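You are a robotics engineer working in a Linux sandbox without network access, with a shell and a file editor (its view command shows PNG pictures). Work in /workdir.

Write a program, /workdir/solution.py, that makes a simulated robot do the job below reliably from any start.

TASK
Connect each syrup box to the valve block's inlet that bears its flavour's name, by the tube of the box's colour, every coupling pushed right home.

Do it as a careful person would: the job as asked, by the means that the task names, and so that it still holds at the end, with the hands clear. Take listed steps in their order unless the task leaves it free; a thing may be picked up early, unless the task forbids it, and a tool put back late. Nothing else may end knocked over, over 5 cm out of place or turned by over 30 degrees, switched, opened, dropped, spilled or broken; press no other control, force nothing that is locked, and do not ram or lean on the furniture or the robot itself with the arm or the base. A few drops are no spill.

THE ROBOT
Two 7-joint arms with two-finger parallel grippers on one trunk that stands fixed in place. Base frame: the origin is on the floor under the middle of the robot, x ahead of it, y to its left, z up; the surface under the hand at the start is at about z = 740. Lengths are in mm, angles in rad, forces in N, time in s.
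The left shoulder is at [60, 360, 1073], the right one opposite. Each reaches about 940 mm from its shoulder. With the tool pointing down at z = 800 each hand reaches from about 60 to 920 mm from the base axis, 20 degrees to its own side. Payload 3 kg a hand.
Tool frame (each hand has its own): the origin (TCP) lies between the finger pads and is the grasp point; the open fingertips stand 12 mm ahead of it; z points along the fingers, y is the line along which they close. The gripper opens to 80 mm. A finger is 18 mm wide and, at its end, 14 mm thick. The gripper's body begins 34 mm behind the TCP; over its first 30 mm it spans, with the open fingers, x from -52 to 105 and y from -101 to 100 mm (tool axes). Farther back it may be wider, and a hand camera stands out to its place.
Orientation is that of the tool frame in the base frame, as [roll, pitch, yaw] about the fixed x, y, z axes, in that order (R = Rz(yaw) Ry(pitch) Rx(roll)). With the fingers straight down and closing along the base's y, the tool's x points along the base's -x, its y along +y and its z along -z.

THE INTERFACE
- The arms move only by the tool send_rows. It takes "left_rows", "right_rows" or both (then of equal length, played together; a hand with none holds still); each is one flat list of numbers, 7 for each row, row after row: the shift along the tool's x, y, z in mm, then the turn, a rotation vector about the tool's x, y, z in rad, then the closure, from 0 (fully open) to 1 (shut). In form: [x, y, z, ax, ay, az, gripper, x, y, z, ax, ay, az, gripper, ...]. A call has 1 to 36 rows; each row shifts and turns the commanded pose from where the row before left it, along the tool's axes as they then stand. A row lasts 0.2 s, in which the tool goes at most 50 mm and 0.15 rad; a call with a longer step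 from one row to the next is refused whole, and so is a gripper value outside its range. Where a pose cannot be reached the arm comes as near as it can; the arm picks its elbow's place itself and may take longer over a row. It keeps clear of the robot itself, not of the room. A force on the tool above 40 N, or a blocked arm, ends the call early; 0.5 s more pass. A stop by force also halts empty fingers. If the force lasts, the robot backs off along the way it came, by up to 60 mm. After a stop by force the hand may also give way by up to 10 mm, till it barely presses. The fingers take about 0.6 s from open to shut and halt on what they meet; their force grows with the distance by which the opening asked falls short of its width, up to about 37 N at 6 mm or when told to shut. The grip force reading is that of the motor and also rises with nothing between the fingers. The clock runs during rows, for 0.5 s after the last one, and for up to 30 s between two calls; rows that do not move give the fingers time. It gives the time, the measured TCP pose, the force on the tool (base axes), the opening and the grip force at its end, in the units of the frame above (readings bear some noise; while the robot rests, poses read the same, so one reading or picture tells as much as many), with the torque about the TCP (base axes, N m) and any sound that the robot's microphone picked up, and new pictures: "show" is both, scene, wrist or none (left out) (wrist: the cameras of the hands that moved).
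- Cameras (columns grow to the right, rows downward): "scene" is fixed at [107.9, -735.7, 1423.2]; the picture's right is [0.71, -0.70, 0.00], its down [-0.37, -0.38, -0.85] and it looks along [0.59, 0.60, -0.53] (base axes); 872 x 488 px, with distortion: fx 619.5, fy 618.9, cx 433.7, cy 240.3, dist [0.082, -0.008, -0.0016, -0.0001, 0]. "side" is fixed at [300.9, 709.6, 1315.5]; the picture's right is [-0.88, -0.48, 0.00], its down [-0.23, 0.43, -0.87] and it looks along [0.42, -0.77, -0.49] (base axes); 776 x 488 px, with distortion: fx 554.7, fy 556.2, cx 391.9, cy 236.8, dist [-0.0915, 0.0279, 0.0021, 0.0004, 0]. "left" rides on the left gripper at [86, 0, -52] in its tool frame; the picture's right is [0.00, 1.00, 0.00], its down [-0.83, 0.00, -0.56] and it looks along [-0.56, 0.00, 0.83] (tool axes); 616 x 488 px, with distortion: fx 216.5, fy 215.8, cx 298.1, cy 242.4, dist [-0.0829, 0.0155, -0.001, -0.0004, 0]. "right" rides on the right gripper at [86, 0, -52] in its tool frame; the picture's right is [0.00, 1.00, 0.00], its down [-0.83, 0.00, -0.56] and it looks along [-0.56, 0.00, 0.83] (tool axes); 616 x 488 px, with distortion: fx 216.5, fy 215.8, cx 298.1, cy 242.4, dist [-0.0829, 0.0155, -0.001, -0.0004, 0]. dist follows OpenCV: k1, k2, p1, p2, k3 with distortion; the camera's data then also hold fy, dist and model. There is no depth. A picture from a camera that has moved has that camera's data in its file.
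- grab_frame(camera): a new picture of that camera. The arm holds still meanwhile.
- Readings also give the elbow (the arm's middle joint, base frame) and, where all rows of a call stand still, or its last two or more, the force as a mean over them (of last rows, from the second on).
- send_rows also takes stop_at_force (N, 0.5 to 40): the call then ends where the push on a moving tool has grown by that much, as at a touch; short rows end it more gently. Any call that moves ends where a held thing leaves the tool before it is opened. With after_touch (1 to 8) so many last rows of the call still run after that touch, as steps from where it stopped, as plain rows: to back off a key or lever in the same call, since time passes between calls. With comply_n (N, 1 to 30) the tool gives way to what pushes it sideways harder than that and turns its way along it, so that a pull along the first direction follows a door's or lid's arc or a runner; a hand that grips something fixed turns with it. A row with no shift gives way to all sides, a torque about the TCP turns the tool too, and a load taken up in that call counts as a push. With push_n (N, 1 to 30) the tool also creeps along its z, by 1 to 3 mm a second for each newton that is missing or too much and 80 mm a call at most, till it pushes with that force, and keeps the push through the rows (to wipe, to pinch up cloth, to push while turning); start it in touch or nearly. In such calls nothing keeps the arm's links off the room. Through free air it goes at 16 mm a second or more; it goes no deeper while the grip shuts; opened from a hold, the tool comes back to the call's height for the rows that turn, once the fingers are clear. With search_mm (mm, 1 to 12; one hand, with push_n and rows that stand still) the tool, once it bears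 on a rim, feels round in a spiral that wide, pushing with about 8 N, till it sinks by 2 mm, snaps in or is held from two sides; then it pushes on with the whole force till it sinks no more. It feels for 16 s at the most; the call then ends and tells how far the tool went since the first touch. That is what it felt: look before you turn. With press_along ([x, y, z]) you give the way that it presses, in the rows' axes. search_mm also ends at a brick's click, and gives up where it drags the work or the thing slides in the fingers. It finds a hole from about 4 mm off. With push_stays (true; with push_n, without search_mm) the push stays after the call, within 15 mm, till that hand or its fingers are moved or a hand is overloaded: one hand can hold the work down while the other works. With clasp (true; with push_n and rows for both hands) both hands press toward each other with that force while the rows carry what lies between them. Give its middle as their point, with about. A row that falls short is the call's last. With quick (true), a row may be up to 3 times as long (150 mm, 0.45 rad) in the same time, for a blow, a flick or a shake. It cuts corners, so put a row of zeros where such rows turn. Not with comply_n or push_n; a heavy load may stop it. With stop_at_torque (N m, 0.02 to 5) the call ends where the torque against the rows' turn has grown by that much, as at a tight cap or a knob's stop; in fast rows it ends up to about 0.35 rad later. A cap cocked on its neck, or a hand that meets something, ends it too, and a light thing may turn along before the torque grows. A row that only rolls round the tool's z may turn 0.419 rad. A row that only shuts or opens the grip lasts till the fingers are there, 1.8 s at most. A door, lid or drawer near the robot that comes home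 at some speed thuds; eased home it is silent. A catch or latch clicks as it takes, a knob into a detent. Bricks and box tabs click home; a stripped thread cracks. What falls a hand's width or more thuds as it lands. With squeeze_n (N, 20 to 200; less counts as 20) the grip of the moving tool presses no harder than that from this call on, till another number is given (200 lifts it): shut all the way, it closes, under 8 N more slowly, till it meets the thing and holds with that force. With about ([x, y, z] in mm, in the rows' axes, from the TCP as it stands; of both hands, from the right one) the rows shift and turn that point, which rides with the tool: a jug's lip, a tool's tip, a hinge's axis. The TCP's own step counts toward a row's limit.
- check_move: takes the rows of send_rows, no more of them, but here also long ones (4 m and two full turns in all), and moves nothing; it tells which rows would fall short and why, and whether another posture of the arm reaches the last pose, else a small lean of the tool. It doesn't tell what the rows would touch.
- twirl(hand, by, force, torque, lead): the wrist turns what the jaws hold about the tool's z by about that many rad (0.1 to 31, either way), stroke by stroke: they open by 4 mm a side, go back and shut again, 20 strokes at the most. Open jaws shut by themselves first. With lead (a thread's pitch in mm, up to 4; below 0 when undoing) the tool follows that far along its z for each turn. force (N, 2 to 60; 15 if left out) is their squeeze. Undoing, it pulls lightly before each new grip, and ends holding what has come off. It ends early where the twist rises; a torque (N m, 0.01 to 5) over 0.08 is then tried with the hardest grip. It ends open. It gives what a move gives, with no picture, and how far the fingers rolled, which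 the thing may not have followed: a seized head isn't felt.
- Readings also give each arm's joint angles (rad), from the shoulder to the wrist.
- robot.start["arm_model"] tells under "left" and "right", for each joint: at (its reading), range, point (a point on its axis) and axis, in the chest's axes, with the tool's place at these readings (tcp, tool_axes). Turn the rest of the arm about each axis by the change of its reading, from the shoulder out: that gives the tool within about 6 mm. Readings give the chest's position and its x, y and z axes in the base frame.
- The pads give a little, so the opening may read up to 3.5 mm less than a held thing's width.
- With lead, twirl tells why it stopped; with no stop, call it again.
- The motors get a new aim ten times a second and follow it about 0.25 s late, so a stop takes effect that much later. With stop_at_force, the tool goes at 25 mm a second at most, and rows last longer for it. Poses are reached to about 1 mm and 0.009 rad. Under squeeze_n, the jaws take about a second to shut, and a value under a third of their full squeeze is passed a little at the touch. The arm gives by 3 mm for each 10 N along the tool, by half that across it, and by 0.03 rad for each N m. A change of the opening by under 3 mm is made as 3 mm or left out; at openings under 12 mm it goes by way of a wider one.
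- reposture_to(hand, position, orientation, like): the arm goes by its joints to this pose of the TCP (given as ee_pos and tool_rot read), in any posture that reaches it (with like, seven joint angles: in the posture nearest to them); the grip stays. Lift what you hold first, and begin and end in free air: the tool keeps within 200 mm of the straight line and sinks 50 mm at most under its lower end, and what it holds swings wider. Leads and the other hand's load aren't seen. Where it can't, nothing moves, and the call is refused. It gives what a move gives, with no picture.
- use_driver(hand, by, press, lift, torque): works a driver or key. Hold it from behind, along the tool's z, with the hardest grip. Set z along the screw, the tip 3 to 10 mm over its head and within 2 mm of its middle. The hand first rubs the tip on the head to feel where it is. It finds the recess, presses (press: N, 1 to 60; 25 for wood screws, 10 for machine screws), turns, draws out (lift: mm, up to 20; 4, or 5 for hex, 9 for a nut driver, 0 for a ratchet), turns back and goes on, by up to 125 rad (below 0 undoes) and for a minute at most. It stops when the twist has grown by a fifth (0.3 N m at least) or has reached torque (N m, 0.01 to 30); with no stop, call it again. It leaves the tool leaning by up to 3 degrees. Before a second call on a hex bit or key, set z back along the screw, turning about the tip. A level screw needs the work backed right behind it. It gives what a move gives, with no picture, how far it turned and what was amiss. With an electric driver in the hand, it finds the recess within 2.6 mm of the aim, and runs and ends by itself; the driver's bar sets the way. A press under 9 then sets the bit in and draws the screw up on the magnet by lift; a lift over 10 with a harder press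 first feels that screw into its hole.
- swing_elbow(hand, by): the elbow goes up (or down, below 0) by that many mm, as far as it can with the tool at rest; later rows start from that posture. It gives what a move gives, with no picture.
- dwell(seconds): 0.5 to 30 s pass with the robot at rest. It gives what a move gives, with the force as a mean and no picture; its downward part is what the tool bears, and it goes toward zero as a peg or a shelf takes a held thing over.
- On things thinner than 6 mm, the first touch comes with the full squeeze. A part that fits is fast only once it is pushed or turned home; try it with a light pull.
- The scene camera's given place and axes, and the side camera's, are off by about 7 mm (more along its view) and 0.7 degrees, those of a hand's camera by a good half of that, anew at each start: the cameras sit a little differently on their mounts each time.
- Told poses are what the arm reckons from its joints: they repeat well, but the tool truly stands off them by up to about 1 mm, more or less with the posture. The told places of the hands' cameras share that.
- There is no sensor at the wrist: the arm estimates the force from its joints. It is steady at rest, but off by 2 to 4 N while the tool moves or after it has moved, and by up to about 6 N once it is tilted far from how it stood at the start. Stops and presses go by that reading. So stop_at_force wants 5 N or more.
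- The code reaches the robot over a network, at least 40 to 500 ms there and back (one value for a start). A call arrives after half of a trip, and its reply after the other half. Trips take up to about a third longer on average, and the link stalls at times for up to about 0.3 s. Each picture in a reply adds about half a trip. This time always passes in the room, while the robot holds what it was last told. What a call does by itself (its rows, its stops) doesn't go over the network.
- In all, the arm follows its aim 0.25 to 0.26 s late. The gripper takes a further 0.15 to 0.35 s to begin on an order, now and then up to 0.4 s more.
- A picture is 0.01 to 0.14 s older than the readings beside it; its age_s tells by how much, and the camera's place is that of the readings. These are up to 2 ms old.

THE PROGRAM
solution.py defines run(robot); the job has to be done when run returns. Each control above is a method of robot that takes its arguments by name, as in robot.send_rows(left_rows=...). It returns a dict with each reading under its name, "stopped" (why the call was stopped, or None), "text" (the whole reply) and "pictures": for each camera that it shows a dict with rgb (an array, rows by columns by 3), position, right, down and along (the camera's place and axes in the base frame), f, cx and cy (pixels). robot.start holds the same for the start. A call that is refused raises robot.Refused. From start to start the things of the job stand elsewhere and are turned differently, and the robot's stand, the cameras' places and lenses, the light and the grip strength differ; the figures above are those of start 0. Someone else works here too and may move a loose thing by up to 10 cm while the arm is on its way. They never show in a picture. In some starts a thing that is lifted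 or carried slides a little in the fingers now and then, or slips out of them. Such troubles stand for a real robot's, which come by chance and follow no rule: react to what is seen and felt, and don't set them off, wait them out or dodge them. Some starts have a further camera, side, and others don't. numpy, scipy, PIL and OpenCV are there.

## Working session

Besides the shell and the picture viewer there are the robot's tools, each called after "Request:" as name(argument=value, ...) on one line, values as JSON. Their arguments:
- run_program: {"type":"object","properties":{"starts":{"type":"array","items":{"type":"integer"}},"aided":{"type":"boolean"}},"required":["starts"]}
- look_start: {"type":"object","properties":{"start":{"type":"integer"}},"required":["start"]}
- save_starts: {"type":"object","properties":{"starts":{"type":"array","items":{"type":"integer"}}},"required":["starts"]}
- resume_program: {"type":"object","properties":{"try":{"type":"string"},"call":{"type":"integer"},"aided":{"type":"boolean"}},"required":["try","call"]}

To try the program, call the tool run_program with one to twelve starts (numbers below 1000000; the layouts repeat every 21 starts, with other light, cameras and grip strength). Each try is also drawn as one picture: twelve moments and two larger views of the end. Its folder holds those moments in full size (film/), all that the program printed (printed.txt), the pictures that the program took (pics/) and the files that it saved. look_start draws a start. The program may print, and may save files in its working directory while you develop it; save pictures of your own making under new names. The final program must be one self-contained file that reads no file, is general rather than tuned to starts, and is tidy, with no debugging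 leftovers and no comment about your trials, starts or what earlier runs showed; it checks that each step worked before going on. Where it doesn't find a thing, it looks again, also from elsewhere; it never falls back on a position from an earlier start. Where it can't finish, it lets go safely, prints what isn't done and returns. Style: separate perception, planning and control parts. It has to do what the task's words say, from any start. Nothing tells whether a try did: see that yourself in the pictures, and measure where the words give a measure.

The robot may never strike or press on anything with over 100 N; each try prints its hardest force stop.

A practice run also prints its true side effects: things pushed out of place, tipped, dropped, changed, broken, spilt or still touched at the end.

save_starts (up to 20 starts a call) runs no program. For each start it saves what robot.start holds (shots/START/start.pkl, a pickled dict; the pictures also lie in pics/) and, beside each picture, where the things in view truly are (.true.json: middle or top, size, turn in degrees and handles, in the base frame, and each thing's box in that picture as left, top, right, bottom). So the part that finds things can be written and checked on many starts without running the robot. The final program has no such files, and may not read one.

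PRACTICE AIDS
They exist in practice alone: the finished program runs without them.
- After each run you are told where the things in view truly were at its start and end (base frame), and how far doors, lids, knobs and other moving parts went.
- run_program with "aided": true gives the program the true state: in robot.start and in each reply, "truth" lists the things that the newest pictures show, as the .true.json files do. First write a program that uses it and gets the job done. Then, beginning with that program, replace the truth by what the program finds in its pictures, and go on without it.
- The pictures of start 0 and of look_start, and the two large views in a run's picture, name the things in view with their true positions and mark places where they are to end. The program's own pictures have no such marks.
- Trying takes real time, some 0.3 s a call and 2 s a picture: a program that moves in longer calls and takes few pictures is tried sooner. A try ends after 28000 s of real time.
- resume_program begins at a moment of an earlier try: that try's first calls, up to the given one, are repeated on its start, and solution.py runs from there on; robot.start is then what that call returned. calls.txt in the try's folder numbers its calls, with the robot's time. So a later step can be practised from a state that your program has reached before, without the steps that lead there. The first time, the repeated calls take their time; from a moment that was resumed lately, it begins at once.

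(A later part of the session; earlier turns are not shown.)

Request:
run_program(starts=[52,58,61,55,70,5,6,12,17,9,63,67], aided=true)

```text
start 52: the program ran to its end; ended at 1871 s after 554 calls; force stops 0; side effects: w tonic tube a on the floor; w tonic tube b on the floor; w berry tube a on the floor; w berry tube b on the floor; picture: runs/030_start52/film.png
truly, at the start (base frame, mm): red tube middle [723.0, 58.0, 744.0]; red coupling middle [723.0, 332.0, 748.0], turned 97.0 degrees; red coupling middle [722.0, -216.0, 748.0], turned 9.0 degrees; yellow tube middle [603.0, -19.0, 744.0]; yellow coupling middle [571.0, 253.0, 748.0], turned 8.0 degrees; yellow coupling middle [633.0, -292.0, 748.0], turned -178.0 degrees; green tube middle [759.0, -92.0, 744.0]; green coupling middle [768.0, 182.0, 748.0], turned 85.0 degrees; green coupling middle [748.0, -366.0, 748.0], turned 7.0 degrees; blue tube middle [673.0, -14.0, 746.0]; blue coupling middle [637.0, 257.0, 748.0], turned -169.0 degrees; blue coupling middle [711.0, -285.0, 748.0], turned 8.0 degrees; purple tube middle [674.0, 39.0, 747.0]; purple coupling middle [677.0, 313.0, 748.0], turned -3.0 degrees; purple coupling middle [663.0, -233.0, 748.0], turned 173.0 degrees; lagoon syrup box middle [880.0, -230.0, 840.0], turned -90.0 degrees
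truly, at the end (base frame, mm): red tube middle [662.0, 191.0, 769.0]; red coupling middle [783.0, 34.0, 792.0], turned 81.0 degrees; red coupling middle [784.0, 350.0, 792.0], turned 105.0 degrees; yellow tube middle [508.0, 519.0, 4.0]; yellow coupling middle [406.0, 267.0, 9.0], turned 154.0 degrees; yellow coupling middle [566.0, 785.0, 9.0], turned -11.0 degrees; green tube middle [654.0, -1.0, 766.0]; green coupling middle [784.0, 130.0, 792.0], turned -90.0 degrees; green coupling middle [784.0, -134.0, 792.0], turned -90.0 degrees; blue tube middle [649.0, -117.0, 766.0]; blue coupling middle [784.0, -230.0, 792.0], turned 89.0 degrees; blue coupling middle [784.0, -8.0, 792.0], turned 92.0 degrees; purple tube middle [535.0, -356.0, 4.0]; purple coupling middle [316.0, -457.0, 9.0], turned 91.0 degrees; purple coupling middle [616.0, -127.0, 9.0], turned 0.0 degrees
[67] MISHAP the coupling is not where it was expected
[292] MISHAP the coupling is not where it was expected
[306] MISHAP no loose end of the tube is in sight
[321] MISHAP no loose end of the tube is in sight
[336] MISHAP no loose end of the tube is in sight
[352] MISHAP no loose end of the tube is in sight
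[367] MISHAP no loose end of the tube is in sight
[383] MISHAP no loose end of the tube is in sight
[398] MISHAP no loose end of the tube is in sight
[413] MISHAP no loose end of the tube is in sight
[429] MISHAP no loose end of the tube is in sight
[444] MISHAP no loose end of the tube is in sight
[460] MISHAP no loose end of the tube is in sight
[554] Not done: the tube of box 2 from the left is not in its box.
[554] Not done: the tube of box 2 from the left is not in its inlet.
[554] Not done: the tube of box 5 from the left is not in its box.
[554] Not done: the tube of box 5 from the left is not in its inlet.

start 58: the program ran to its end; ended at 1307 s after 484 calls; force stops 0; side effects: none; picture: runs/030_start58/film.png
truly, at the start (base frame, mm): red tube middle [736.0, 98.0, 744.0]; red coupling middle [753.0, 371.0, 748.0], turned 91.0 degrees; red coupling middle [718.0, -176.0, 748.0], turned 5.0 degrees; yellow tube middle [608.0, -101.0, 744.0]; yellow coupling middle [616.0, 173.0, 748.0], turned 7.0 degrees; yellow coupling middle [595.0, -374.0, 748.0], turned 56.0 degrees; green tube middle [760.0, -106.0, 744.0]; green coupling middle [755.0, 168.0, 748.0], turned 97.0 degrees; green coupling middle [764.0, -380.0, 748.0], turned 10.0 degrees; blue tube middle [696.0, -147.0, 744.0]; blue coupling middle [701.0, 127.0, 748.0], turned 23.0 degrees; blue coupling middle [690.0, -421.0, 748.0], turned 12.0 degrees; purple tube middle [631.0, 11.0, 746.0]; purple coupling middle [680.0, 280.0, 748.0], turned -2.0 degrees; purple coupling middle [537.0, -243.0, 748.0], turned -180.0 degrees; lagoon syrup box middle [880.0, -230.0, 840.0], turned -90.0 degrees
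truly, at the end (base frame, mm): red tube middle [662.0, 192.0, 767.0]; red coupling middle [784.0, 34.0, 792.0], turned 75.0 degrees; red coupling middle [784.0, 350.0, 791.0], turned 120.0 degrees; yellow tube middle [658.0, 95.0, 767.0]; yellow coupling middle [784.0, -50.0, 792.0], turned 53.0 degrees; yellow coupling middle [784.0, 240.0, 792.0], turned 140.0 degrees; green tube middle [655.0, -4.0, 764.0]; green coupling middle [784.0, 127.0, 792.0], turned 61.0 degrees; green coupling middle [784.0, -134.0, 792.0], turned -110.0 degrees; blue tube middle [650.0, -123.0, 765.0]; blue coupling middle [783.0, -230.0, 792.0], turned 74.0 degrees; blue coupling middle [784.0, -8.0, 792.0], turned -126.0 degrees; purple tube middle [651.0, -215.0, 768.0]; purple coupling middle [782.0, -346.0, 792.0], turned 79.0 degrees; purple coupling middle [784.0, -92.0, 792.0], turned 140.0 degrees

start 61: the program ran to its end; ended at 1520 s after 685 calls; force stops 0; side effects: none; picture: runs/030_start61/film.png
truly, at the start (base frame, mm): red tube middle [720.0, -3.0, 744.0]; red coupling middle [716.0, 271.0, 748.0], turned 93.0 degrees; red coupling middle [723.0, -277.0, 748.0], turned 9.0 degrees; yellow tube middle [637.0, 9.0, 744.0]; yellow coupling middle [635.0, 283.0, 748.0], turned 2.0 degrees; yellow coupling middle [636.0, -265.0, 748.0], turned 176.0 degrees; green tube middle [752.0, -85.0, 744.0]; green coupling middle [752.0, 189.0, 748.0], turned 86.0 degrees; green coupling middle [749.0, -359.0, 748.0], turned 9.0 degrees; blue tube middle [689.0, -125.0, 744.0]; blue coupling middle [691.0, 149.0, 748.0], turned 38.0 degrees; blue coupling middle [684.0, -400.0, 748.0], turned 33.0 degrees; purple tube middle [673.0, 40.0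, 744.0]; purple coupling middle [679.0, 314.0, 748.0], turned 15.0 degrees; purple coupling middle [654.0, -234.0, 748.0], turned 66.0 degrees; lime syrup box middle [880.0, 80.0, 840.0], turned -90.0 degrees
truly, at the end (base frame, mm): red tube middle [689.0, 203.0, 744.0]; red coupling middle [654.0, 474.0, 749.0], turned -176.0 degrees; red coupling middle [705.0, -70.0, 748.0], turned 31.0 degrees; yellow tube middle [614.0, 147.0, 753.0]; yellow coupling middle [631.0, -126.0, 761.0], turned 7.0 degrees; yellow coupling middle [588.0, 420.0, 749.0], turned -175.0 degrees; green tube middle [655.0, -51.0, 764.0]; green coupling middle [784.0, 80.0, 792.0], turned -83.0 degrees; green coupling middle [784.0, -184.0, 792.0], turned 146.0 degrees; blue tube middle [650.0, -169.0, 764.0]; blue coupling middle [784.0, -280.0, 792.0], turned 86.0 degrees; blue coupling middle [784.0, -58.0, 792.0], turned -126.0 degrees; purple tube middle [651.0, -268.0, 768.0]; purple coupling middle [783.0, -390.0, 792.0], turned 19.0 degrees; purple coupling middle [783.0, -142.0, 792.0], turned -112.0 degrees; lime syrup box middle [880.0, 80.0, 840.0], turned -90.0 degrees
[394] MISHAP the port is out of reach
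[404] MISHAP the left arm fell short
[412] MISHAP the left arm fell short
[420] MISHAP the left arm fell short
[428] MISHAP the left arm fell short
[436] MISHAP the left arm fell short
[444] MISHAP the left arm fell short
[452] MISHAP the left arm fell short
[460] MISHAP the left arm fell short
[468] MISHAP the left arm fell short
[476] MISHAP the left arm fell short
[484] MISHAP the left arm fell short
[492] MISHAP the left arm fell short
[500] MISHAP the left arm fell short
[508] MISHAP the left arm fell short
[516] MISHAP the left arm fell short
[524] MISHAP the left arm fell short
[532] MISHAP the left arm fell short
[540] MISHAP the left arm fell short
[548] MISHAP the left arm fell short
[556] MISHAP the left arm fell short
[564] MISHAP the left arm fell short
[572] MISHAP the left arm fell short
[580] MISHAP the left arm fell short
[588] MISHAP the left arm fell short
[596] MISHAP the left arm fell short
[604] MISHAP the left arm fell short
[612] MISHAP the left arm fell short
[620] MISHAP the left arm fell short
[628] MISHAP the left arm fell short
[636] MISHAP the left arm fell short
[644] MISHAP the left arm fell short
[652] MISHAP the left arm fell short
[658] MISHAP the left arm fell short
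[666] MISHAP the left arm fell short
[674] MISHAP the left arm fell short
[682] MISHAP the left arm fell short
[685] The left arm is not parked: the left arm fell short.
[685] Not done: the tube of box 1 from the left is not in its box.
[685] Not done: the tube of box 1 from the left is not in its inlet.
[685] Not done: the tube of box 2 from the left is not in its box.
[685] Not done: the tube of box 2 from the left is not in its inlet.

start 55: the program ran to its end; ended at 1747 s after 655 calls; force stops 0; side effects: none; picture: runs/030_start55/film.png
truly, at the start (base frame, mm): red tube middle [729.0, 27.0, 744.0]; red coupling middle [735.0, 301.0, 748.0], turned 93.0 degrees; red coupling middle [722.0, -247.0, 748.0], turned 7.0 degrees; yellow tube middle [654.0, -111.0, 744.0]; yellow coupling middle [640.0, 162.0, 748.0], turned 4.0 degrees; yellow coupling middle [666.0, -385.0, 748.0], turned 178.0 degrees; green tube middle [753.0, -76.0, 744.0]; green coupling middle [768.0, 197.0, 748.0], turned 93.0 degrees; green coupling middle [736.0, -350.0, 748.0], turned 6.0 degrees; blue tube middle [705.0, -89.0, 744.0]; blue coupling middle [706.0, 185.0, 748.0], turned 24.0 degrees; blue coupling middle [704.0, -363.0, 748.0], turned 13.0 degrees; purple tube middle [611.0, -34.0, 744.0]; purple coupling middle [608.0, 240.0, 748.0], turned 4.0 degrees; purple coupling middle [617.0, -308.0, 748.0], turned 170.0 degrees; lime syrup box middle [880.0, 80.0, 840.0], turned -90.0 degrees
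truly, at the end (base frame, mm): red tube middle [675.0, 139.0, 770.0]; red coupling middle [784.0, -16.0, 792.0], turned -147.0 degrees; red coupling middle [812.0, 305.0, 791.0], turned 105.0 degrees; yellow tube middle [657.0, 45.0, 769.0]; yellow coupling middle [784.0, -100.0, 792.0], turned -28.0 degrees; yellow coupling middle [783.0, 190.0, 792.0], turned 91.0 degrees; green tube middle [654.0, -54.0, 765.0]; green coupling middle [783.0, 80.0, 792.0], turned -89.0 degrees; green coupling middle [784.0, -184.0, 792.0], turned -91.0 degrees; blue tube middle [650.0, -174.0, 765.0]; blue coupling middle [784.0, -280.0, 792.0], turned 81.0 degrees; blue coupling middle [784.0, -58.0, 792.0], turned -159.0 degrees; purple tube middle [668.0, -264.0, 768.0]; purple coupling middle [815.0, -394.0, 792.0], turned 79.0 degrees; purple coupling middle [784.0, -142.0, 792.0], turned 108.0 degrees
[60] MISHAP the tube slipped out of the fingers
[399] MISHAP the coupling is not where it was expected
[521] MISHAP the coupling is not where it was expected

start 70: the program ran to its end; ended at 1596 s after 536 calls; force stops 1, the hardest at 40 N; side effects: none; picture: runs/030_start70/film.png
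truly, at the start (base frame, mm): red tube middle [732.0, 63.0, 744.0]; red coupling middle [739.0, 337.0, 748.0], turned 93.0 degrees; red coupling middle [724.0, -211.0, 748.0], turned 7.0 degrees; yellow tube middle [608.0, -111.0, 744.0]; yellow coupling middle [570.0, 160.0, 748.0], turned 26.0 degrees; yellow coupling middle [643.0, -383.0, 748.0], turned 164.0 degrees; green tube middle [757.0, -89.0, 744.0]; green coupling middle [765.0, 185.0, 748.0], turned 94.0 degrees; green coupling middle [747.0, -363.0, 748.0], turned 7.0 degrees; blue tube middle [699.0, -48.0, 744.0]; blue coupling middle [696.0, 226.0, 748.0], turned 25.0 degrees; blue coupling middle [701.0, -322.0, 748.0], turned 13.0 degrees; purple tube middle [630.0, 67.0, 745.0]; purple coupling middle [658.0, 339.0, 748.0], turned 1.0 degrees; purple coupling middle [564.0, -197.0, 748.0], turned -114.0 degrees
truly, at the end (base frame, mm): red tube middle [679.0, 192.0, 772.0]; red coupling middle [784.0, 34.0, 792.0], turned 41.0 degrees; red coupling middle [818.0, 355.0, 792.0], turned 99.0 degrees; yellow tube middle [657.0, 94.0, 770.0]; yellow coupling middle [784.0, -50.0, 792.0], turned 83.0 degrees; yellow coupling middle [784.0, 240.0, 792.0], turned 112.0 degrees; green tube middle [654.0, 2.0, 766.0]; green coupling middle [784.0, 130.0, 792.0], turned -90.0 degrees; green coupling middle [783.0, -134.0, 792.0], turned -91.0 degrees; blue tube middle [650.0, -123.0, 766.0]; blue coupling middle [784.0, -230.0, 792.0], turned -82.0 degrees; blue coupling middle [784.0, -8.0, 792.0], turned -177.0 degrees; purple tube middle [652.0, -218.0, 768.0]; purple coupling middle [784.0, -340.0, 792.0], turned 89.0 degrees; purple coupling middle [783.0, -92.0, 792.0], turned -163.0 degrees
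[119] MISHAP the coupling is not where it was expected

start 5: the program ran to its end; ended at 1422 s after 482 calls; force stops 0; side effects: w berry tube a on the floor; w berry tube b on the floor; picture: runs/030_start5/film.png
truly, at the start (base frame, mm): red tube middle [729.0, 22.0, 745.0]; red coupling middle [704.0, 294.0, 748.0], turned -79.0 degrees; red coupling middle [731.0, -252.0, 748.0], turned 17.0 degrees; yellow tube middle [611.0, -93.0, 744.0]; yellow coupling middle [620.0, 181.0, 748.0], turned 11.0 degrees; yellow coupling middle [599.0, -367.0, 748.0], turned 176.0 degrees; green tube middle [749.0, -73.0, 744.0]; green coupling middle [754.0, 201.0, 748.0], turned 88.0 degrees; green coupling middle [741.0, -347.0, 748.0], turned 8.0 degrees; blue tube middle [701.0, -70.0, 745.0]; blue coupling middle [699.0, 203.0, 748.0], turned -84.0 degrees; blue coupling middle [671.0, -342.0, 748.0], turned 5.0 degrees; purple tube middle [677.0, 114.0, 745.0]; purple coupling middle [744.0, 378.0, 748.0], turned 11.0 degrees; purple coupling middle [557.0, -130.0, 748.0], turned -125.0 degrees; tonic syrup box middle [880.0, 240.0, 840.0], turned -90.0 degrees
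truly, at the end (base frame, mm): red tube middle [668.0, 195.0, 770.0]; red coupling middle [784.0, 34.0, 792.0], turned 34.0 degrees; red coupling middle [795.0, 356.0, 792.0], turned 102.0 degrees; yellow tube middle [657.0, 96.0, 768.0]; yellow coupling middle [783.0, -50.0, 792.0], turned -72.0 degrees; yellow coupling middle [783.0, 240.0, 792.0], turned 88.0 degrees; green tube middle [654.0, -2.0, 765.0]; green coupling middle [783.0, 130.0, 792.0], turned -22.0 degrees; green coupling middle [784.0, -134.0, 792.0], turned -93.0 degrees; blue tube middle [649.0, -120.0, 765.0]; blue coupling middle [783.0, -230.0, 792.0], turned 80.0 degrees; blue coupling middle [784.0, -8.0, 792.0], turned -122.0 degrees; purple tube middle [498.0, 256.0, 4.0]; purple coupling middle [268.0, 146.0, 9.0], turned 96.0 degrees; purple coupling middle [639.0, 473.0, 9.0], turned -21.0 degrees
[90] MISHAP the right arm fell short
[93] MISHAP the right arm fell short
[318] MISHAP no loose end of the tube is in sight
[331] MISHAP no loose end of the tube is in sight
[345] MISHAP no loose end of the tube is in sight
[359] MISHAP no loose end of the tube is in sight
[373] MISHAP no loose end of the tube is in sight
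[388] MISHAP no loose end of the tube is in sight
[482] Not done: the tube of box 5 from the left is not in its box.
[482] Not done: the tube of box 5 from the left is not in its inlet.

start 6: the program ran to its end; ended at 1273 s after 499 calls; force stops 0; side effects: none; picture: runs/030_start6/film.png
truly, at the start (base frame, mm): red tube middle [743.0, 141.0, 744.0]; red coupling middle [755.0, 415.0, 748.0], turned 39.0 degrees; red coupling middle [732.0, -133.0, 748.0], turned 13.0 degrees; yellow tube middle [595.0, 42.0, 744.0]; yellow coupling middle [624.0, 308.0, 748.0], turned -13.0 degrees; yellow coupling middle [649.0, -222.0, 748.0], turned 180.0 degrees; green tube middle [754.0, 19.0, 744.0]; green coupling middle [776.0, 292.0, 748.0], turned 43.0 degrees; green coupling middle [743.0, -255.0, 748.0], turned 19.0 degrees; blue tube middle [679.0, -67.0, 744.0]; blue coupling middle [701.0, 206.0, 748.0], turned 23.0 degrees; blue coupling middle [656.0, -340.0, 748.0], turned 22.0 degrees; purple tube middle [621.0, 131.0, 745.0]; purple coupling middle [680.0, 397.0, 748.0], turned 1.0 degrees; purple coupling middle [520.0, -121.0, 732.0], turned -132.0 degrees; lagoon syrup box middle [880.0, -180.0, 840.0], turned -90.0 degrees
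truly, at the end (base frame, mm): red tube middle [659.0, 240.0, 771.0]; red coupling middle [784.0, 84.0, 792.0], turned 80.0 degrees; red coupling middle [779.0, 405.0, 792.0], turned 95.0 degrees; yellow tube middle [657.0, 144.0, 770.0]; yellow coupling middle [784.0, 0.0, 792.0], turned 79.0 degrees; yellow coupling middle [783.0, 290.0, 792.0], turned 95.0 degrees; green tube middle [654.0, 48.0, 766.0]; green coupling middle [783.0, 180.0, 792.0], turned -89.0 degrees; green coupling middle [784.0, -84.0, 792.0], turned -91.0 degrees; blue tube middle [649.0, -73.0, 766.0]; blue coupling middle [784.0, -180.0, 792.0], turned 83.0 degrees; blue coupling middle [783.0, 42.0, 792.0], turned -119.0 degrees; purple tube middle [653.0, -163.0, 767.0]; purple coupling middle [788.0, -292.0, 791.0], turned -6.0 degrees; purple coupling middle [783.0, -42.0, 792.0], turned -104.0 degrees; cola syrup box middle [875.0, 412.0, 840.0], turned -86.0 degrees

start 12: the program ran to its end; ended at 1766 s after 597 calls; force stops 0; side effects: none; picture: runs/030_start12/film.png
truly, at the start (base frame, mm): red tube middle [718.0, 88.0, 746.0]; red coupling middle [722.0, 359.0, 748.0], turned 137.0 degrees; red coupling middle [765.0, -180.0, 749.0], turned -75.0 degrees; yellow tube middle [627.0, -99.0, 748.0]; yellow coupling middle [586.0, 171.0, 748.0], turned -167.0 degrees; yellow coupling middle [654.0, -372.0, 748.0], turned 1.0 degrees; green tube middle [753.0, -103.0, 745.0]; green coupling middle [777.0, 169.0, 749.0], turned -101.0 degrees; green coupling middle [750.0, -377.0, 748.0], turned 32.0 degrees; blue tube middle [744.0, -10.0, 746.0]; blue coupling middle [755.0, 263.0, 748.0], turned -178.0 degrees; blue coupling middle [715.0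, -283.0, 748.0], turned -7.0 degrees; purple tube middle [677.0, 11.0, 748.0]; purple coupling middle [698.0, 284.0, 748.0], turned 180.0 degrees; purple coupling middle [630.0, -258.0, 749.0], turned -16.0 degrees; lagoon syrup box middle [880.0, -230.0, 840.0], turned -90.0 degrees
truly, at the end (base frame, mm): red tube middle [657.0, 188.0, 766.0]; red coupling middle [784.0, 34.0, 792.0], turned 65.0 degrees; red coupling middle [774.0, 353.0, 791.0], turned 125.0 degrees; yellow tube middle [658.0, 96.0, 765.0]; yellow coupling middle [783.0, -50.0, 792.0], turned 69.0 degrees; yellow coupling middle [784.0, 240.0, 792.0], turned 106.0 degrees; green tube middle [711.0, -334.0, 744.0]; green coupling middle [675.0, -62.0, 748.0], turned 159.0 degrees; green coupling middle [747.0, -605.0, 748.0], turned -90.0 degrees; blue tube middle [650.0, -121.0, 764.0]; blue coupling middle [784.0, -230.0, 792.0], turned 79.0 degrees; blue coupling middle [784.0, -8.0, 792.0], turned -104.0 degrees; purple tube middle [657.0, -219.0, 768.0]; purple coupling middle [794.0, -349.0, 791.0], turned 73.0 degrees; purple coupling middle [783.0, -92.0, 792.0], turned 106.0 degrees
[50] MISHAP the coupling is not where it was expected
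[147] MISHAP the coupling is not where it was expected
[192] MISHAP the left arm fell short
[225] MISHAP the left arm fell short
[228] MISHAP the left arm fell short
[262] MISHAP the left arm fell short
[295] MISHAP the left arm fell short
[597] Not done: the tube of box 3 from the left is not in its box.
[597] Not done: the tube of box 3 from the left is not in its inlet.

start 17: the program ran to its end; ended at 1680 s after 593 calls; force stops 0; side effects: none; picture: runs/030_start17/film.png
truly, at the start (base frame, mm): red tube middle [736.0, 42.0, 744.0]; red coupling middle [741.0, 316.0, 748.0], turned 93.0 degrees; red coupling middle [731.0, -232.0, 748.0], turned 7.0 degrees; yellow tube middle [623.0, -167.0, 744.0]; yellow coupling middle [646.0, 107.0, 748.0], turned 3.0 degrees; yellow coupling middle [597.0, -439.0, 748.0], turned 152.0 degrees; green tube middle [756.0, -146.0, 744.0]; green coupling middle [765.0, 127.0, 748.0], turned 94.0 degrees; green coupling middle [744.0, -420.0, 748.0], turned 7.0 degrees; blue tube middle [678.0, -89.0, 744.0]; blue coupling middle [689.0, 185.0, 748.0], turned 33.0 degrees; blue coupling middle [664.0, -362.0, 748.0], turned 103.0 degrees; purple tube middle [665.0, 5.0, 746.0]; purple coupling middle [659.0, 279.0, 748.0], turned 18.0 degrees; purple coupling middle [686.0, -268.0, 748.0], turned -85.0 degrees; lagoon syrup box middle [880.0, -280.0, 840.0], turned -90.0 degrees
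truly, at the end (base frame, mm): red tube middle [661.0, 141.0, 767.0]; red coupling middle [784.0, -16.0, 792.0], turned 78.0 degrees; red coupling middle [781.0, 300.0, 792.0], turned 104.0 degrees; yellow tube middle [659.0, 46.0, 764.0]; yellow coupling middle [783.0, -100.0, 792.0], turned 57.0 degrees; yellow coupling middle [784.0, 190.0, 792.0], turned 89.0 degrees; green tube middle [756.0, -146.0, 744.0]; green coupling middle [765.0, 127.0, 748.0], turned 94.0 degrees; green coupling middle [744.0, -420.0, 748.0], turned 7.0 degrees; blue tube middle [678.0, -89.0, 744.0]; blue coupling middle [688.0, 185.0, 749.0], turned 6.0 degrees; blue coupling middle [665.0, -363.0, 748.0], turned 172.0 degrees; purple tube middle [653.0, -266.0, 766.0]; purple coupling middle [784.0, -390.0, 792.0], turned 92.0 degrees; purple coupling middle [784.0, -142.0, 792.0], turned 93.0 degrees
[73] MISHAP the coupling is not where it was expected
[98] MISHAP the coupling is not where it was expected
[126] MISHAP the coupling is not where it was expected
[152] MISHAP the coupling is not where it was expected
[180] MISHAP the coupling is not where it was expected
[206] MISHAP the coupling is not where it was expected
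[229] MISHAP the coupling is not where it was expected
[252] MISHAP the coupling is not where it was expected
[274] MISHAP the coupling is not where it was expected
[296] MISHAP the coupling is not where it was expected
[319] MISHAP the coupling is not where it was expected
[340] MISHAP the coupling is not where it was expected
[593] Not done: the tube of box 3 from the left is not in its box.
[593] Not done: the tube of box 3 from the left is not in its inlet.
[593] Not done: the tube of box 4 from the left is not in its box.
[593] Not done: the tube of box 4 from the left is not in its inlet.

start 9: the program ran to its end; ended at 1480 s after 668 calls; force stops 0; side effects: none; picture: runs/030_start9/film.png
truly, at the start (base frame, mm): red tube middle [720.0, 30.0, 744.0]; red coupling middle [717.0, 304.0, 748.0], turned 95.0 degrees; red coupling middle [724.0, -244.0, 748.0], turned 9.0 degrees; yellow tube middle [653.0, -144.0, 744.0]; yellow coupling middle [607.0, 124.0, 748.0], turned 4.0 degrees; yellow coupling middle [657.0, -417.0, 748.0], turned 170.0 degrees; green tube middle [751.0, -108.0, 744.0]; green coupling middle [760.0, 166.0, 748.0], turned 94.0 degrees; green coupling middle [739.0, -382.0, 748.0], turned 7.0 degrees; blue tube middle [703.0, -76.0, 744.0]; blue coupling middle [700.0, 198.0, 748.0], turned 25.0 degrees; blue coupling middle [705.0, -350.0, 748.0], turned 13.0 degrees; purple tube middle [615.0, 48.0, 744.0]; purple coupling middle [660.0, 318.0, 748.0], turned 5.0 degrees; purple coupling middle [602.0, -224.0, 748.0], turned 151.0 degrees; tonic syrup box middle [880.0, 240.0, 840.0], turned -90.0 degrees
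truly, at the end (base frame, mm): red tube middle [683.0, 232.0, 744.0]; red coupling middle [646.0, 504.0, 749.0], turned 21.0 degrees; red coupling middle [720.0, -39.0, 749.0], turned -173.0 degrees; yellow tube middle [625.0, 198.0, 756.0]; yellow coupling middle [634.0, -74.0, 762.0], turned 5.0 degrees; yellow coupling middle [609.0, 471.0, 749.0], turned -179.0 degrees; green tube middle [655.0, 1.0, 765.0]; green coupling middle [783.0, 131.0, 792.0], turned -90.0 degrees; green coupling middle [784.0, -134.0, 792.0], turned -90.0 degrees; blue tube middle [649.0, -120.0, 765.0]; blue coupling middle [784.0, -230.0, 792.0], turned 79.0 degrees; blue coupling middle [783.0, -8.0, 792.0], turned 115.0 degrees; purple tube middle [608.0, -207.0, 744.0]; purple coupling middle [621.0, 67.0, 748.0], turned 15.0 degrees; purple coupling middle [589.0, -480.0, 749.0], turned 173.0 degrees; valve block middle [860.0, -50.0, 818.0], turned -90.0 degrees
[367] MISHAP the port is out of reach
[377] MISHAP the left arm fell short
[385] MISHAP the left arm fell short
[393] MISHAP the left arm fell short
[401] MISHAP the left arm fell short
[409] MISHAP the left arm fell short
[417] MISHAP the left arm fell short
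[425] MISHAP the left arm fell short
[433] MISHAP the left arm fell short
[441] MISHAP the left arm fell short
[449] MISHAP the left arm fell short
[457] MISHAP the left arm fell short
[465] MISHAP the left arm fell short
[473] MISHAP the left arm fell short
[481] MISHAP the left arm fell short
[489] MISHAP the left arm fell short
[497] MISHAP the left arm fell short
[505] MISHAP the left arm fell short
[513] MISHAP the left arm fell short
[521] MISHAP the left arm fell short
[529] MISHAP the left arm fell short
[537] MISHAP the left arm fell short
[545] MISHAP the left arm fell short
[553] MISHAP the left arm fell short
[561] MISHAP the left arm fell short
[569] MISHAP the left arm fell short
[577] MISHAP the left arm fell short
[585] MISHAP the left arm fell short
[593] MISHAP the left arm fell short
[601] MISHAP the left arm fell short
[609] MISHAP the left arm fell short
[617] MISHAP the left arm fell short
[625] MISHAP the left arm fell short
[633] MISHAP the left arm fell short
[641] MISHAP the left arm fell short
[649] MISHAP the left arm fell short
[657] MISHAP the left arm fell short
[665] MISHAP the left arm fell short
[668] The left arm is not parked: the left arm fell short.
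[668] Not done: the tube of box 1 from the left is not in its box.
[668] Not done: the tube of box 1 from the left is not in its inlet.
[668] Not done: the tube of box 2 from the left is not in its box.
[668] Not done: the tube of box 2 from the left is not in its inlet.
[668] Not done: the tube of box 5 from the left is not in its box.
[668] Not done: the tube of box 5 from the left is not in its inlet.

start 63: the program ran to its end; ended at 1863 s after 598 calls; force stops 0; side effects: none; picture: runs/030_start63/film.png
truly, at the start (base frame, mm): red tube middle [730.0, 8.0, 744.0]; red coupling middle [718.0, 281.0, 748.0], turned 100.0 degrees; red coupling middle [769.0, -263.0, 748.0], turned 71.0 degrees; yellow tube middle [654.0, -217.0, 744.0]; yellow coupling middle [610.0, 52.0, 748.0], turned 9.0 degrees; yellow coupling middle [711.0, -484.0, 748.0], turned 50.0 degrees; green tube middle [773.0, -106.0, 744.0]; green coupling middle [749.0, 167.0, 748.0], turned 91.0 degrees; green coupling middle [794.0, -379.0, 748.0], turned 15.0 degrees; blue tube middle [698.0, -114.0, 744.0]; blue coupling middle [702.0, 160.0, 748.0], turned 43.0 degrees; blue coupling middle [711.0, -387.0, 748.0], turned 48.0 degrees; purple tube middle [649.0, 3.0, 744.0]; purple coupling middle [635.0, 276.0, 748.0], turned 17.0 degrees; purple coupling middle [643.0, -271.0, 748.0], turned -95.0 degrees; lagoon syrup box middle [880.0, -280.0, 840.0], turned -90.0 degrees
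truly, at the end (base frame, mm): red tube middle [682.0, 148.0, 770.0]; red coupling middle [783.0, -16.0, 792.0], turned 82.0 degrees; red coupling middle [823.0, 305.0, 792.0], turned 93.0 degrees; yellow tube middle [658.0, 45.0, 766.0]; yellow coupling middle [784.0, -100.0, 792.0], turned -24.0 degrees; yellow coupling middle [783.0, 190.0, 792.0], turned 97.0 degrees; green tube middle [656.0, -55.0, 764.0]; green coupling middle [784.0, 80.0, 792.0], turned 39.0 degrees; green coupling middle [784.0, -184.0, 792.0], turned -103.0 degrees; blue tube middle [650.0, -174.0, 765.0]; blue coupling middle [784.0, -280.0, 792.0], turned 79.0 degrees; blue coupling middle [784.0, -58.0, 792.0], turned 169.0 degrees; purple tube middle [666.0, -276.0, 769.0]; purple coupling middle [783.0, -142.0, 792.0], turned -87.0 degrees; purple coupling middle [812.0, -392.0, 792.0], turned -95.0 degrees
[434] MISHAP the coupling did not snap into the port

start 67: the program ran to its end; ended at 1870 s after 634 calls; force stops 0; side effects: w tonic tube a on the floor; w tonic tube b on the floor; picture: runs/030_start67/film.png
truly, at the start (base frame, mm): red tube middle [732.0, 126.0, 744.0]; red coupling middle [734.0, 400.0, 748.0], turned 98.0 degrees; red coupling middle [751.0, -147.0, 748.0], turned 58.0 degrees; yellow tube middle [605.0, 45.0, 744.0]; yellow coupling middle [591.0, 316.0, 748.0], turned -1.0 degrees; yellow coupling middle [662.0, -222.0, 748.0], turned 155.0 degrees; green tube middle [767.0, -11.0, 744.0]; green coupling middle [771.0, 263.0, 748.0], turned 76.0 degrees; green coupling middle [762.0, -285.0, 748.0], turned 16.0 degrees; blue tube middle [706.0, -38.0, 744.0]; blue coupling middle [692.0, 236.0, 748.0], turned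 58.0 degrees; blue coupling middle [723.0, -311.0, 748.0], turned 67.0 degrees; purple tube middle [626.0, 79.0, 746.0]; purple coupling middle [680.0, 348.0, 748.0], turned 18.0 degrees; purple coupling middle [575.0, -190.0, 748.0], turned -139.0 degrees; berry syrup box middle [873.0, -251.0, 840.0], turned -91.0 degrees
truly, at the end (base frame, mm): red tube middle [660.0, 266.0, 766.0]; red coupling middle [784.0, 134.0, 792.0], turned -104.0 degrees; red coupling middle [780.0, 443.0, 792.0], turned 122.0 degrees; yellow tube middle [561.0, -4.0, 4.0]; yellow coupling middle [313.0, -10.0, 9.0], turned 133.0 degrees; yellow coupling middle [771.0, 150.0, 9.0], turned -41.0 degrees; green tube middle [654.0, 96.0, 765.0]; green coupling middle [784.0, -34.0, 792.0], turned 44.0 degrees; green coupling middle [784.0, 230.0, 792.0], turned 110.0 degrees; blue tube middle [650.0, -23.0, 765.0]; blue coupling middle [783.0, 92.0, 792.0], turned -77.0 degrees; blue coupling middle [784.0, -130.0, 792.0], turned -137.0 degrees; purple tube middle [649.0, -119.0, 771.0]; purple coupling middle [777.0, -249.0, 792.0], turned 101.0 degrees; purple coupling middle [782.0, 8.0, 792.0], turned -93.0 degrees; cola syrup box middle [862.0, 493.0, 840.0], turned -59.0 degrees
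[78] MISHAP the tube slipped out of the fingers
[402] MISHAP the coupling did not snap into the port
[419] MISHAP no loose end of the tube is in sight
[433] MISHAP no loose end of the tube is in sight
[449] MISHAP no loose end of the tube is in sight
[463] MISHAP no loose end of the tube is in sight
[479] MISHAP no loose end of the tube is in sight
[634] Not done: the tube of box 2 from the left is not in its box.
[634] Not done: the tube of box 2 from the left is not in its inlet.
```

```bash
cd /workdir; ls; wc -l src/*.py; cat lg.sh; ls runs | tail -15
```

```text
__pycache__
base.py
build.sh
camu.py
dbg.py
dev.py
devsol.py
devtail.py
ed.py
exp_plug.py
final.py
last.py
lay.py
lay2.py
lg.sh
lib.py
mock.py
mosaic.py
offl.py
pic.py
pics
runs
sheet.py
shots
solution.py
solution_027.py
src
src_v1
src_v2
start0
t_col.py
t_edge.py
t_hand.py
t_ports.py
t_spot.py
t_tubes.py
t_v.py
tops.py
view
   62 src/a_head.py
   69 src/b_view.py
  191 src/c_ports.py
   75 src/d_labels.py
  164 src/e_tubes.py
  252 src/f_scene.py
  219 src/g_grasps.py
  131 src/h_arm.py
   94 src/i_eyes.py
  251 src/j_hands.py
  136 src/k_job.py
 1644 total
#!/bin/bash
# lg.sh RUN [from] [to]
python3 - "$@" <<'PY'
import sys,re
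a=int(sys.argv[2]) if len(sys.argv)>2 else 0; b=int(sys.argv[3]) if len(sys.argv)>3 else 10**6
for l in open(f'/workdir/runs/{sys.argv[1]}/log.txt'):
    m=re.match(r'\[(\d+) (\d+)s\]',l)
    if m and a<=int(m[1])<=b:
        l=re.sub(r'(?<=.)\[\d+ \d+s\]','',l); l=re.sub(r' \d+s\]',']',l,count=1); l=re.sub(r' +',' ',l).replace('[ ','[').replace('coupling ','c').replace('heading','h').replace('pitch','p').replace('it is too ','').replace('there is no room for the','no room').replace('moving it to','->').replace('. ',' ').replace('.]',']')
        print(l.rstrip()[:150])
PY
029_start17
029_start2
029_start8
030_start12
030_start17
030_start5
030_start52
030_start55
030_start58
030_start6
030_start61
030_start63
030_start67
030_start70
030_start9
```

```bash
cd /workdir; cat src/k_job.py
```

```text
# ---------------------------------------------------------------------------------------------
# The job
# ---------------------------------------------------------------------------------------------

class Job(Fitter):
    def order(self):
        """First the tube whose inlet is farthest from the arm on its box's side, then from the block outward."""
        first = min(self.scene.tubes, key=lambda tube: tube.side * tube.inlet.centre[1])
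        return sorted(self.scene.tubes, key=lambda tube: (tube is not first, abs(tube.box.centre - self.scene.middle)[1]))

    def earlier(self, tube):
        return self.order()[:self.order().index(tube)]

    def stretch(self, side, tubes, least, near, far=np.inf):
        """The stretch that begins so far out from where the loops of some tubes hang."""
        loops = max((side * port.centre[1] for tube in tubes for port in (tube.box, tube.inlet)), default=-np.inf)
        far = min(far, self.scene.brink(side) - 50)
        return Stretch(side, min(loops + least, far - 70), min(loops + near, far - 40), far)

    def keep_in_reach(self, tubes):
        """Draws tubes far out along their lanes, off each other and clear of where the loops will hang.

        The tube nearest to an edge goes first. As one may drag another, those of the other side are seen to again.
        """
        tubes = [tube for tube in tubes if tube.ends and len(tube.open_ports) == 2]
        waiting = sorted(tubes, key=lambda tube: min(self.scene.inside_edges(end.centre) for end in tube.ends))
        for _ in range(3 * len(tubes)):
            if waiting:
                tube = waiting.pop(0)
                stretch = Stretch(tube.side, *(self.scene.brink(tube.side) - np.array([170, 95, 60])))
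                if self.fetch(self.call_on(tube.side), tube, tube.outer_end, stretch, take=False):
                    waiting += [other for other in tubes if other.side != tube.side and other not in waiting]

    def expect_tail(self, tube, port, side):
        centre = np.array([self.scene.face_x - 140, port.centre[1] + side * 430, self.scene.table_z + 8])
        tube.ends = [Coupling(tube.colour, centre, side * np.pi / 2)]

    def lead_to_inlet(self, arm, tube):
        """Draws the held tube out from under the loops, lays it over them, and plugs it into its inlet."""
        side, (lane, y, _) = tube.side, arm.pose[0]
        self.lift_out(arm, side, side * max(side * y, self.stretch(side, self.scene.looped, 100, 200).near))
        self.lay_out(arm, side, tube.inlet, lane)
        self.plug(arm, tube.inlet)
        self.spy(arm)  #D
        self.expect_tail(tube, tube.inlet, side)

    def plug_first(self, tube):
        """The first tube goes straight to its box, a later one to its inlet."""
        arm, side = self.call_on(tube.side), tube.side
        self.fetch(arm, tube, tube.outer_end, self.stretch(side, self.scene.looped, 100, 160))
        arm.way_down = resting_pose(self.scene, side * max(side * arm.pose[0][1], side * tube.box.centre[1] + 40), side)
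        arm.travel([shifted(arm.pose, 30 * UP)], 10.0)
        if self.earlier(tube):
            self.lead_to_inlet(arm, tube)
        else:
            self.plug(arm, tube.box)
            self.expect_tail(tube, tube.box, -side)

    def plug_second(self, tube):
        port, anchor, side = (tube.box, tube.inlet, tube.side) if tube.inlet.plugged else (tube.inlet, tube.box, -tube.side)
        arm, far = self.call_on(side), side * anchor.centre[1] + 470
        looped = [other for other in self.scene.tubes if not other.open_ports]
        self.fetch(arm, tube, tube.ends[0], self.stretch(side, looped, -np.inf, 100, far))
        arm.way_down = resting_pose(self.scene, side * (far - 20), side)
        arm.travel([shifted(arm.pose, 30 * UP)], 10.0)
        self.plug(arm, port)
        tube.ends = []

    def connect(self, tube):
        """Takes a tube on from the state it is in. One whose loose end is off the table is laid out anew."""
        if len(tube.open_ports) == 2:
            if not tube.ends:
                raise Mishap("no loose end of the tube is in sight")
            later = self.order()[len(self.earlier(tube)) + 1:]
            self.keep_in_reach([other for other in later if other.side == tube.side or not self.earlier(tube)])
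            self.save()  #D
            self.plug_first(tube)
            self.save()  #D
        elif not tube.ends or self.scene.inside_edges(tube.ends[0].centre) < 0:
            arm = self.call_on(tube.side)
            self.unplug(arm, tube, tube.box if tube.box.plugged else tube.inlet)
            self.lead_to_inlet(arm, tube)
        self.plug_second(tube)
        self.save()  #D

    def save(self):  #D
        pass  #D
  #D
    def work(self):
        """Connects tube after tube. After a mishap, and at the end, it looks at how all things stand."""
        tries, unsure, checked = {tube: 0 for tube in self.scene.tubes}, False, False
        for _ in range(8 * len(tries)):
            tube = next((tube for tube in self.order() if tube.open_ports and tries[tube] < 6), None)
            try:
                if unsure:
                    for arm in self.arms.values():
                        self.stand_down(arm)
                if unsure or (tube is None and not checked):
                    self.scan()
                    unsure, checked = False, True
                elif tube:
                    print("== tube", tube.colour)  #D
                    tries[tube], checked = tries[tube] + 1, False
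                    self.connect(tube)
                else:
                    return
            except (Mishap, self.robot.Refused) as mishap:
                print(f"MISHAP {mishap}")
                unsure = True

    def finish(self):
        """Takes the hands away, and tells what is not done."""
        for arm in self.arms.values():
            try:
                if self.scene:
                    self.stand_down(arm)
                self.park(arm)
            except (Mishap, self.robot.Refused) as mishap:
                print(f"The {arm.hand} arm is not parked: {mishap}.")
        if self.scene is None:
            print("Not done: no tube is connected.")
        for tube in self.scene.tubes if self.scene else []:
            for port in tube.open_ports:
                print(f"Not done: the tube of box {tube.colour + 1} from the left is not in its {'box' if port.on_box else 'inlet'}.")


def run(robot):
    job = Job(robot)
    try:
        job.survey()
        job.work()
    except (Mishap, robot.Refused) as mishap:
        print(f"Giving up: {mishap}.")
    finally:
        job.finish()
```

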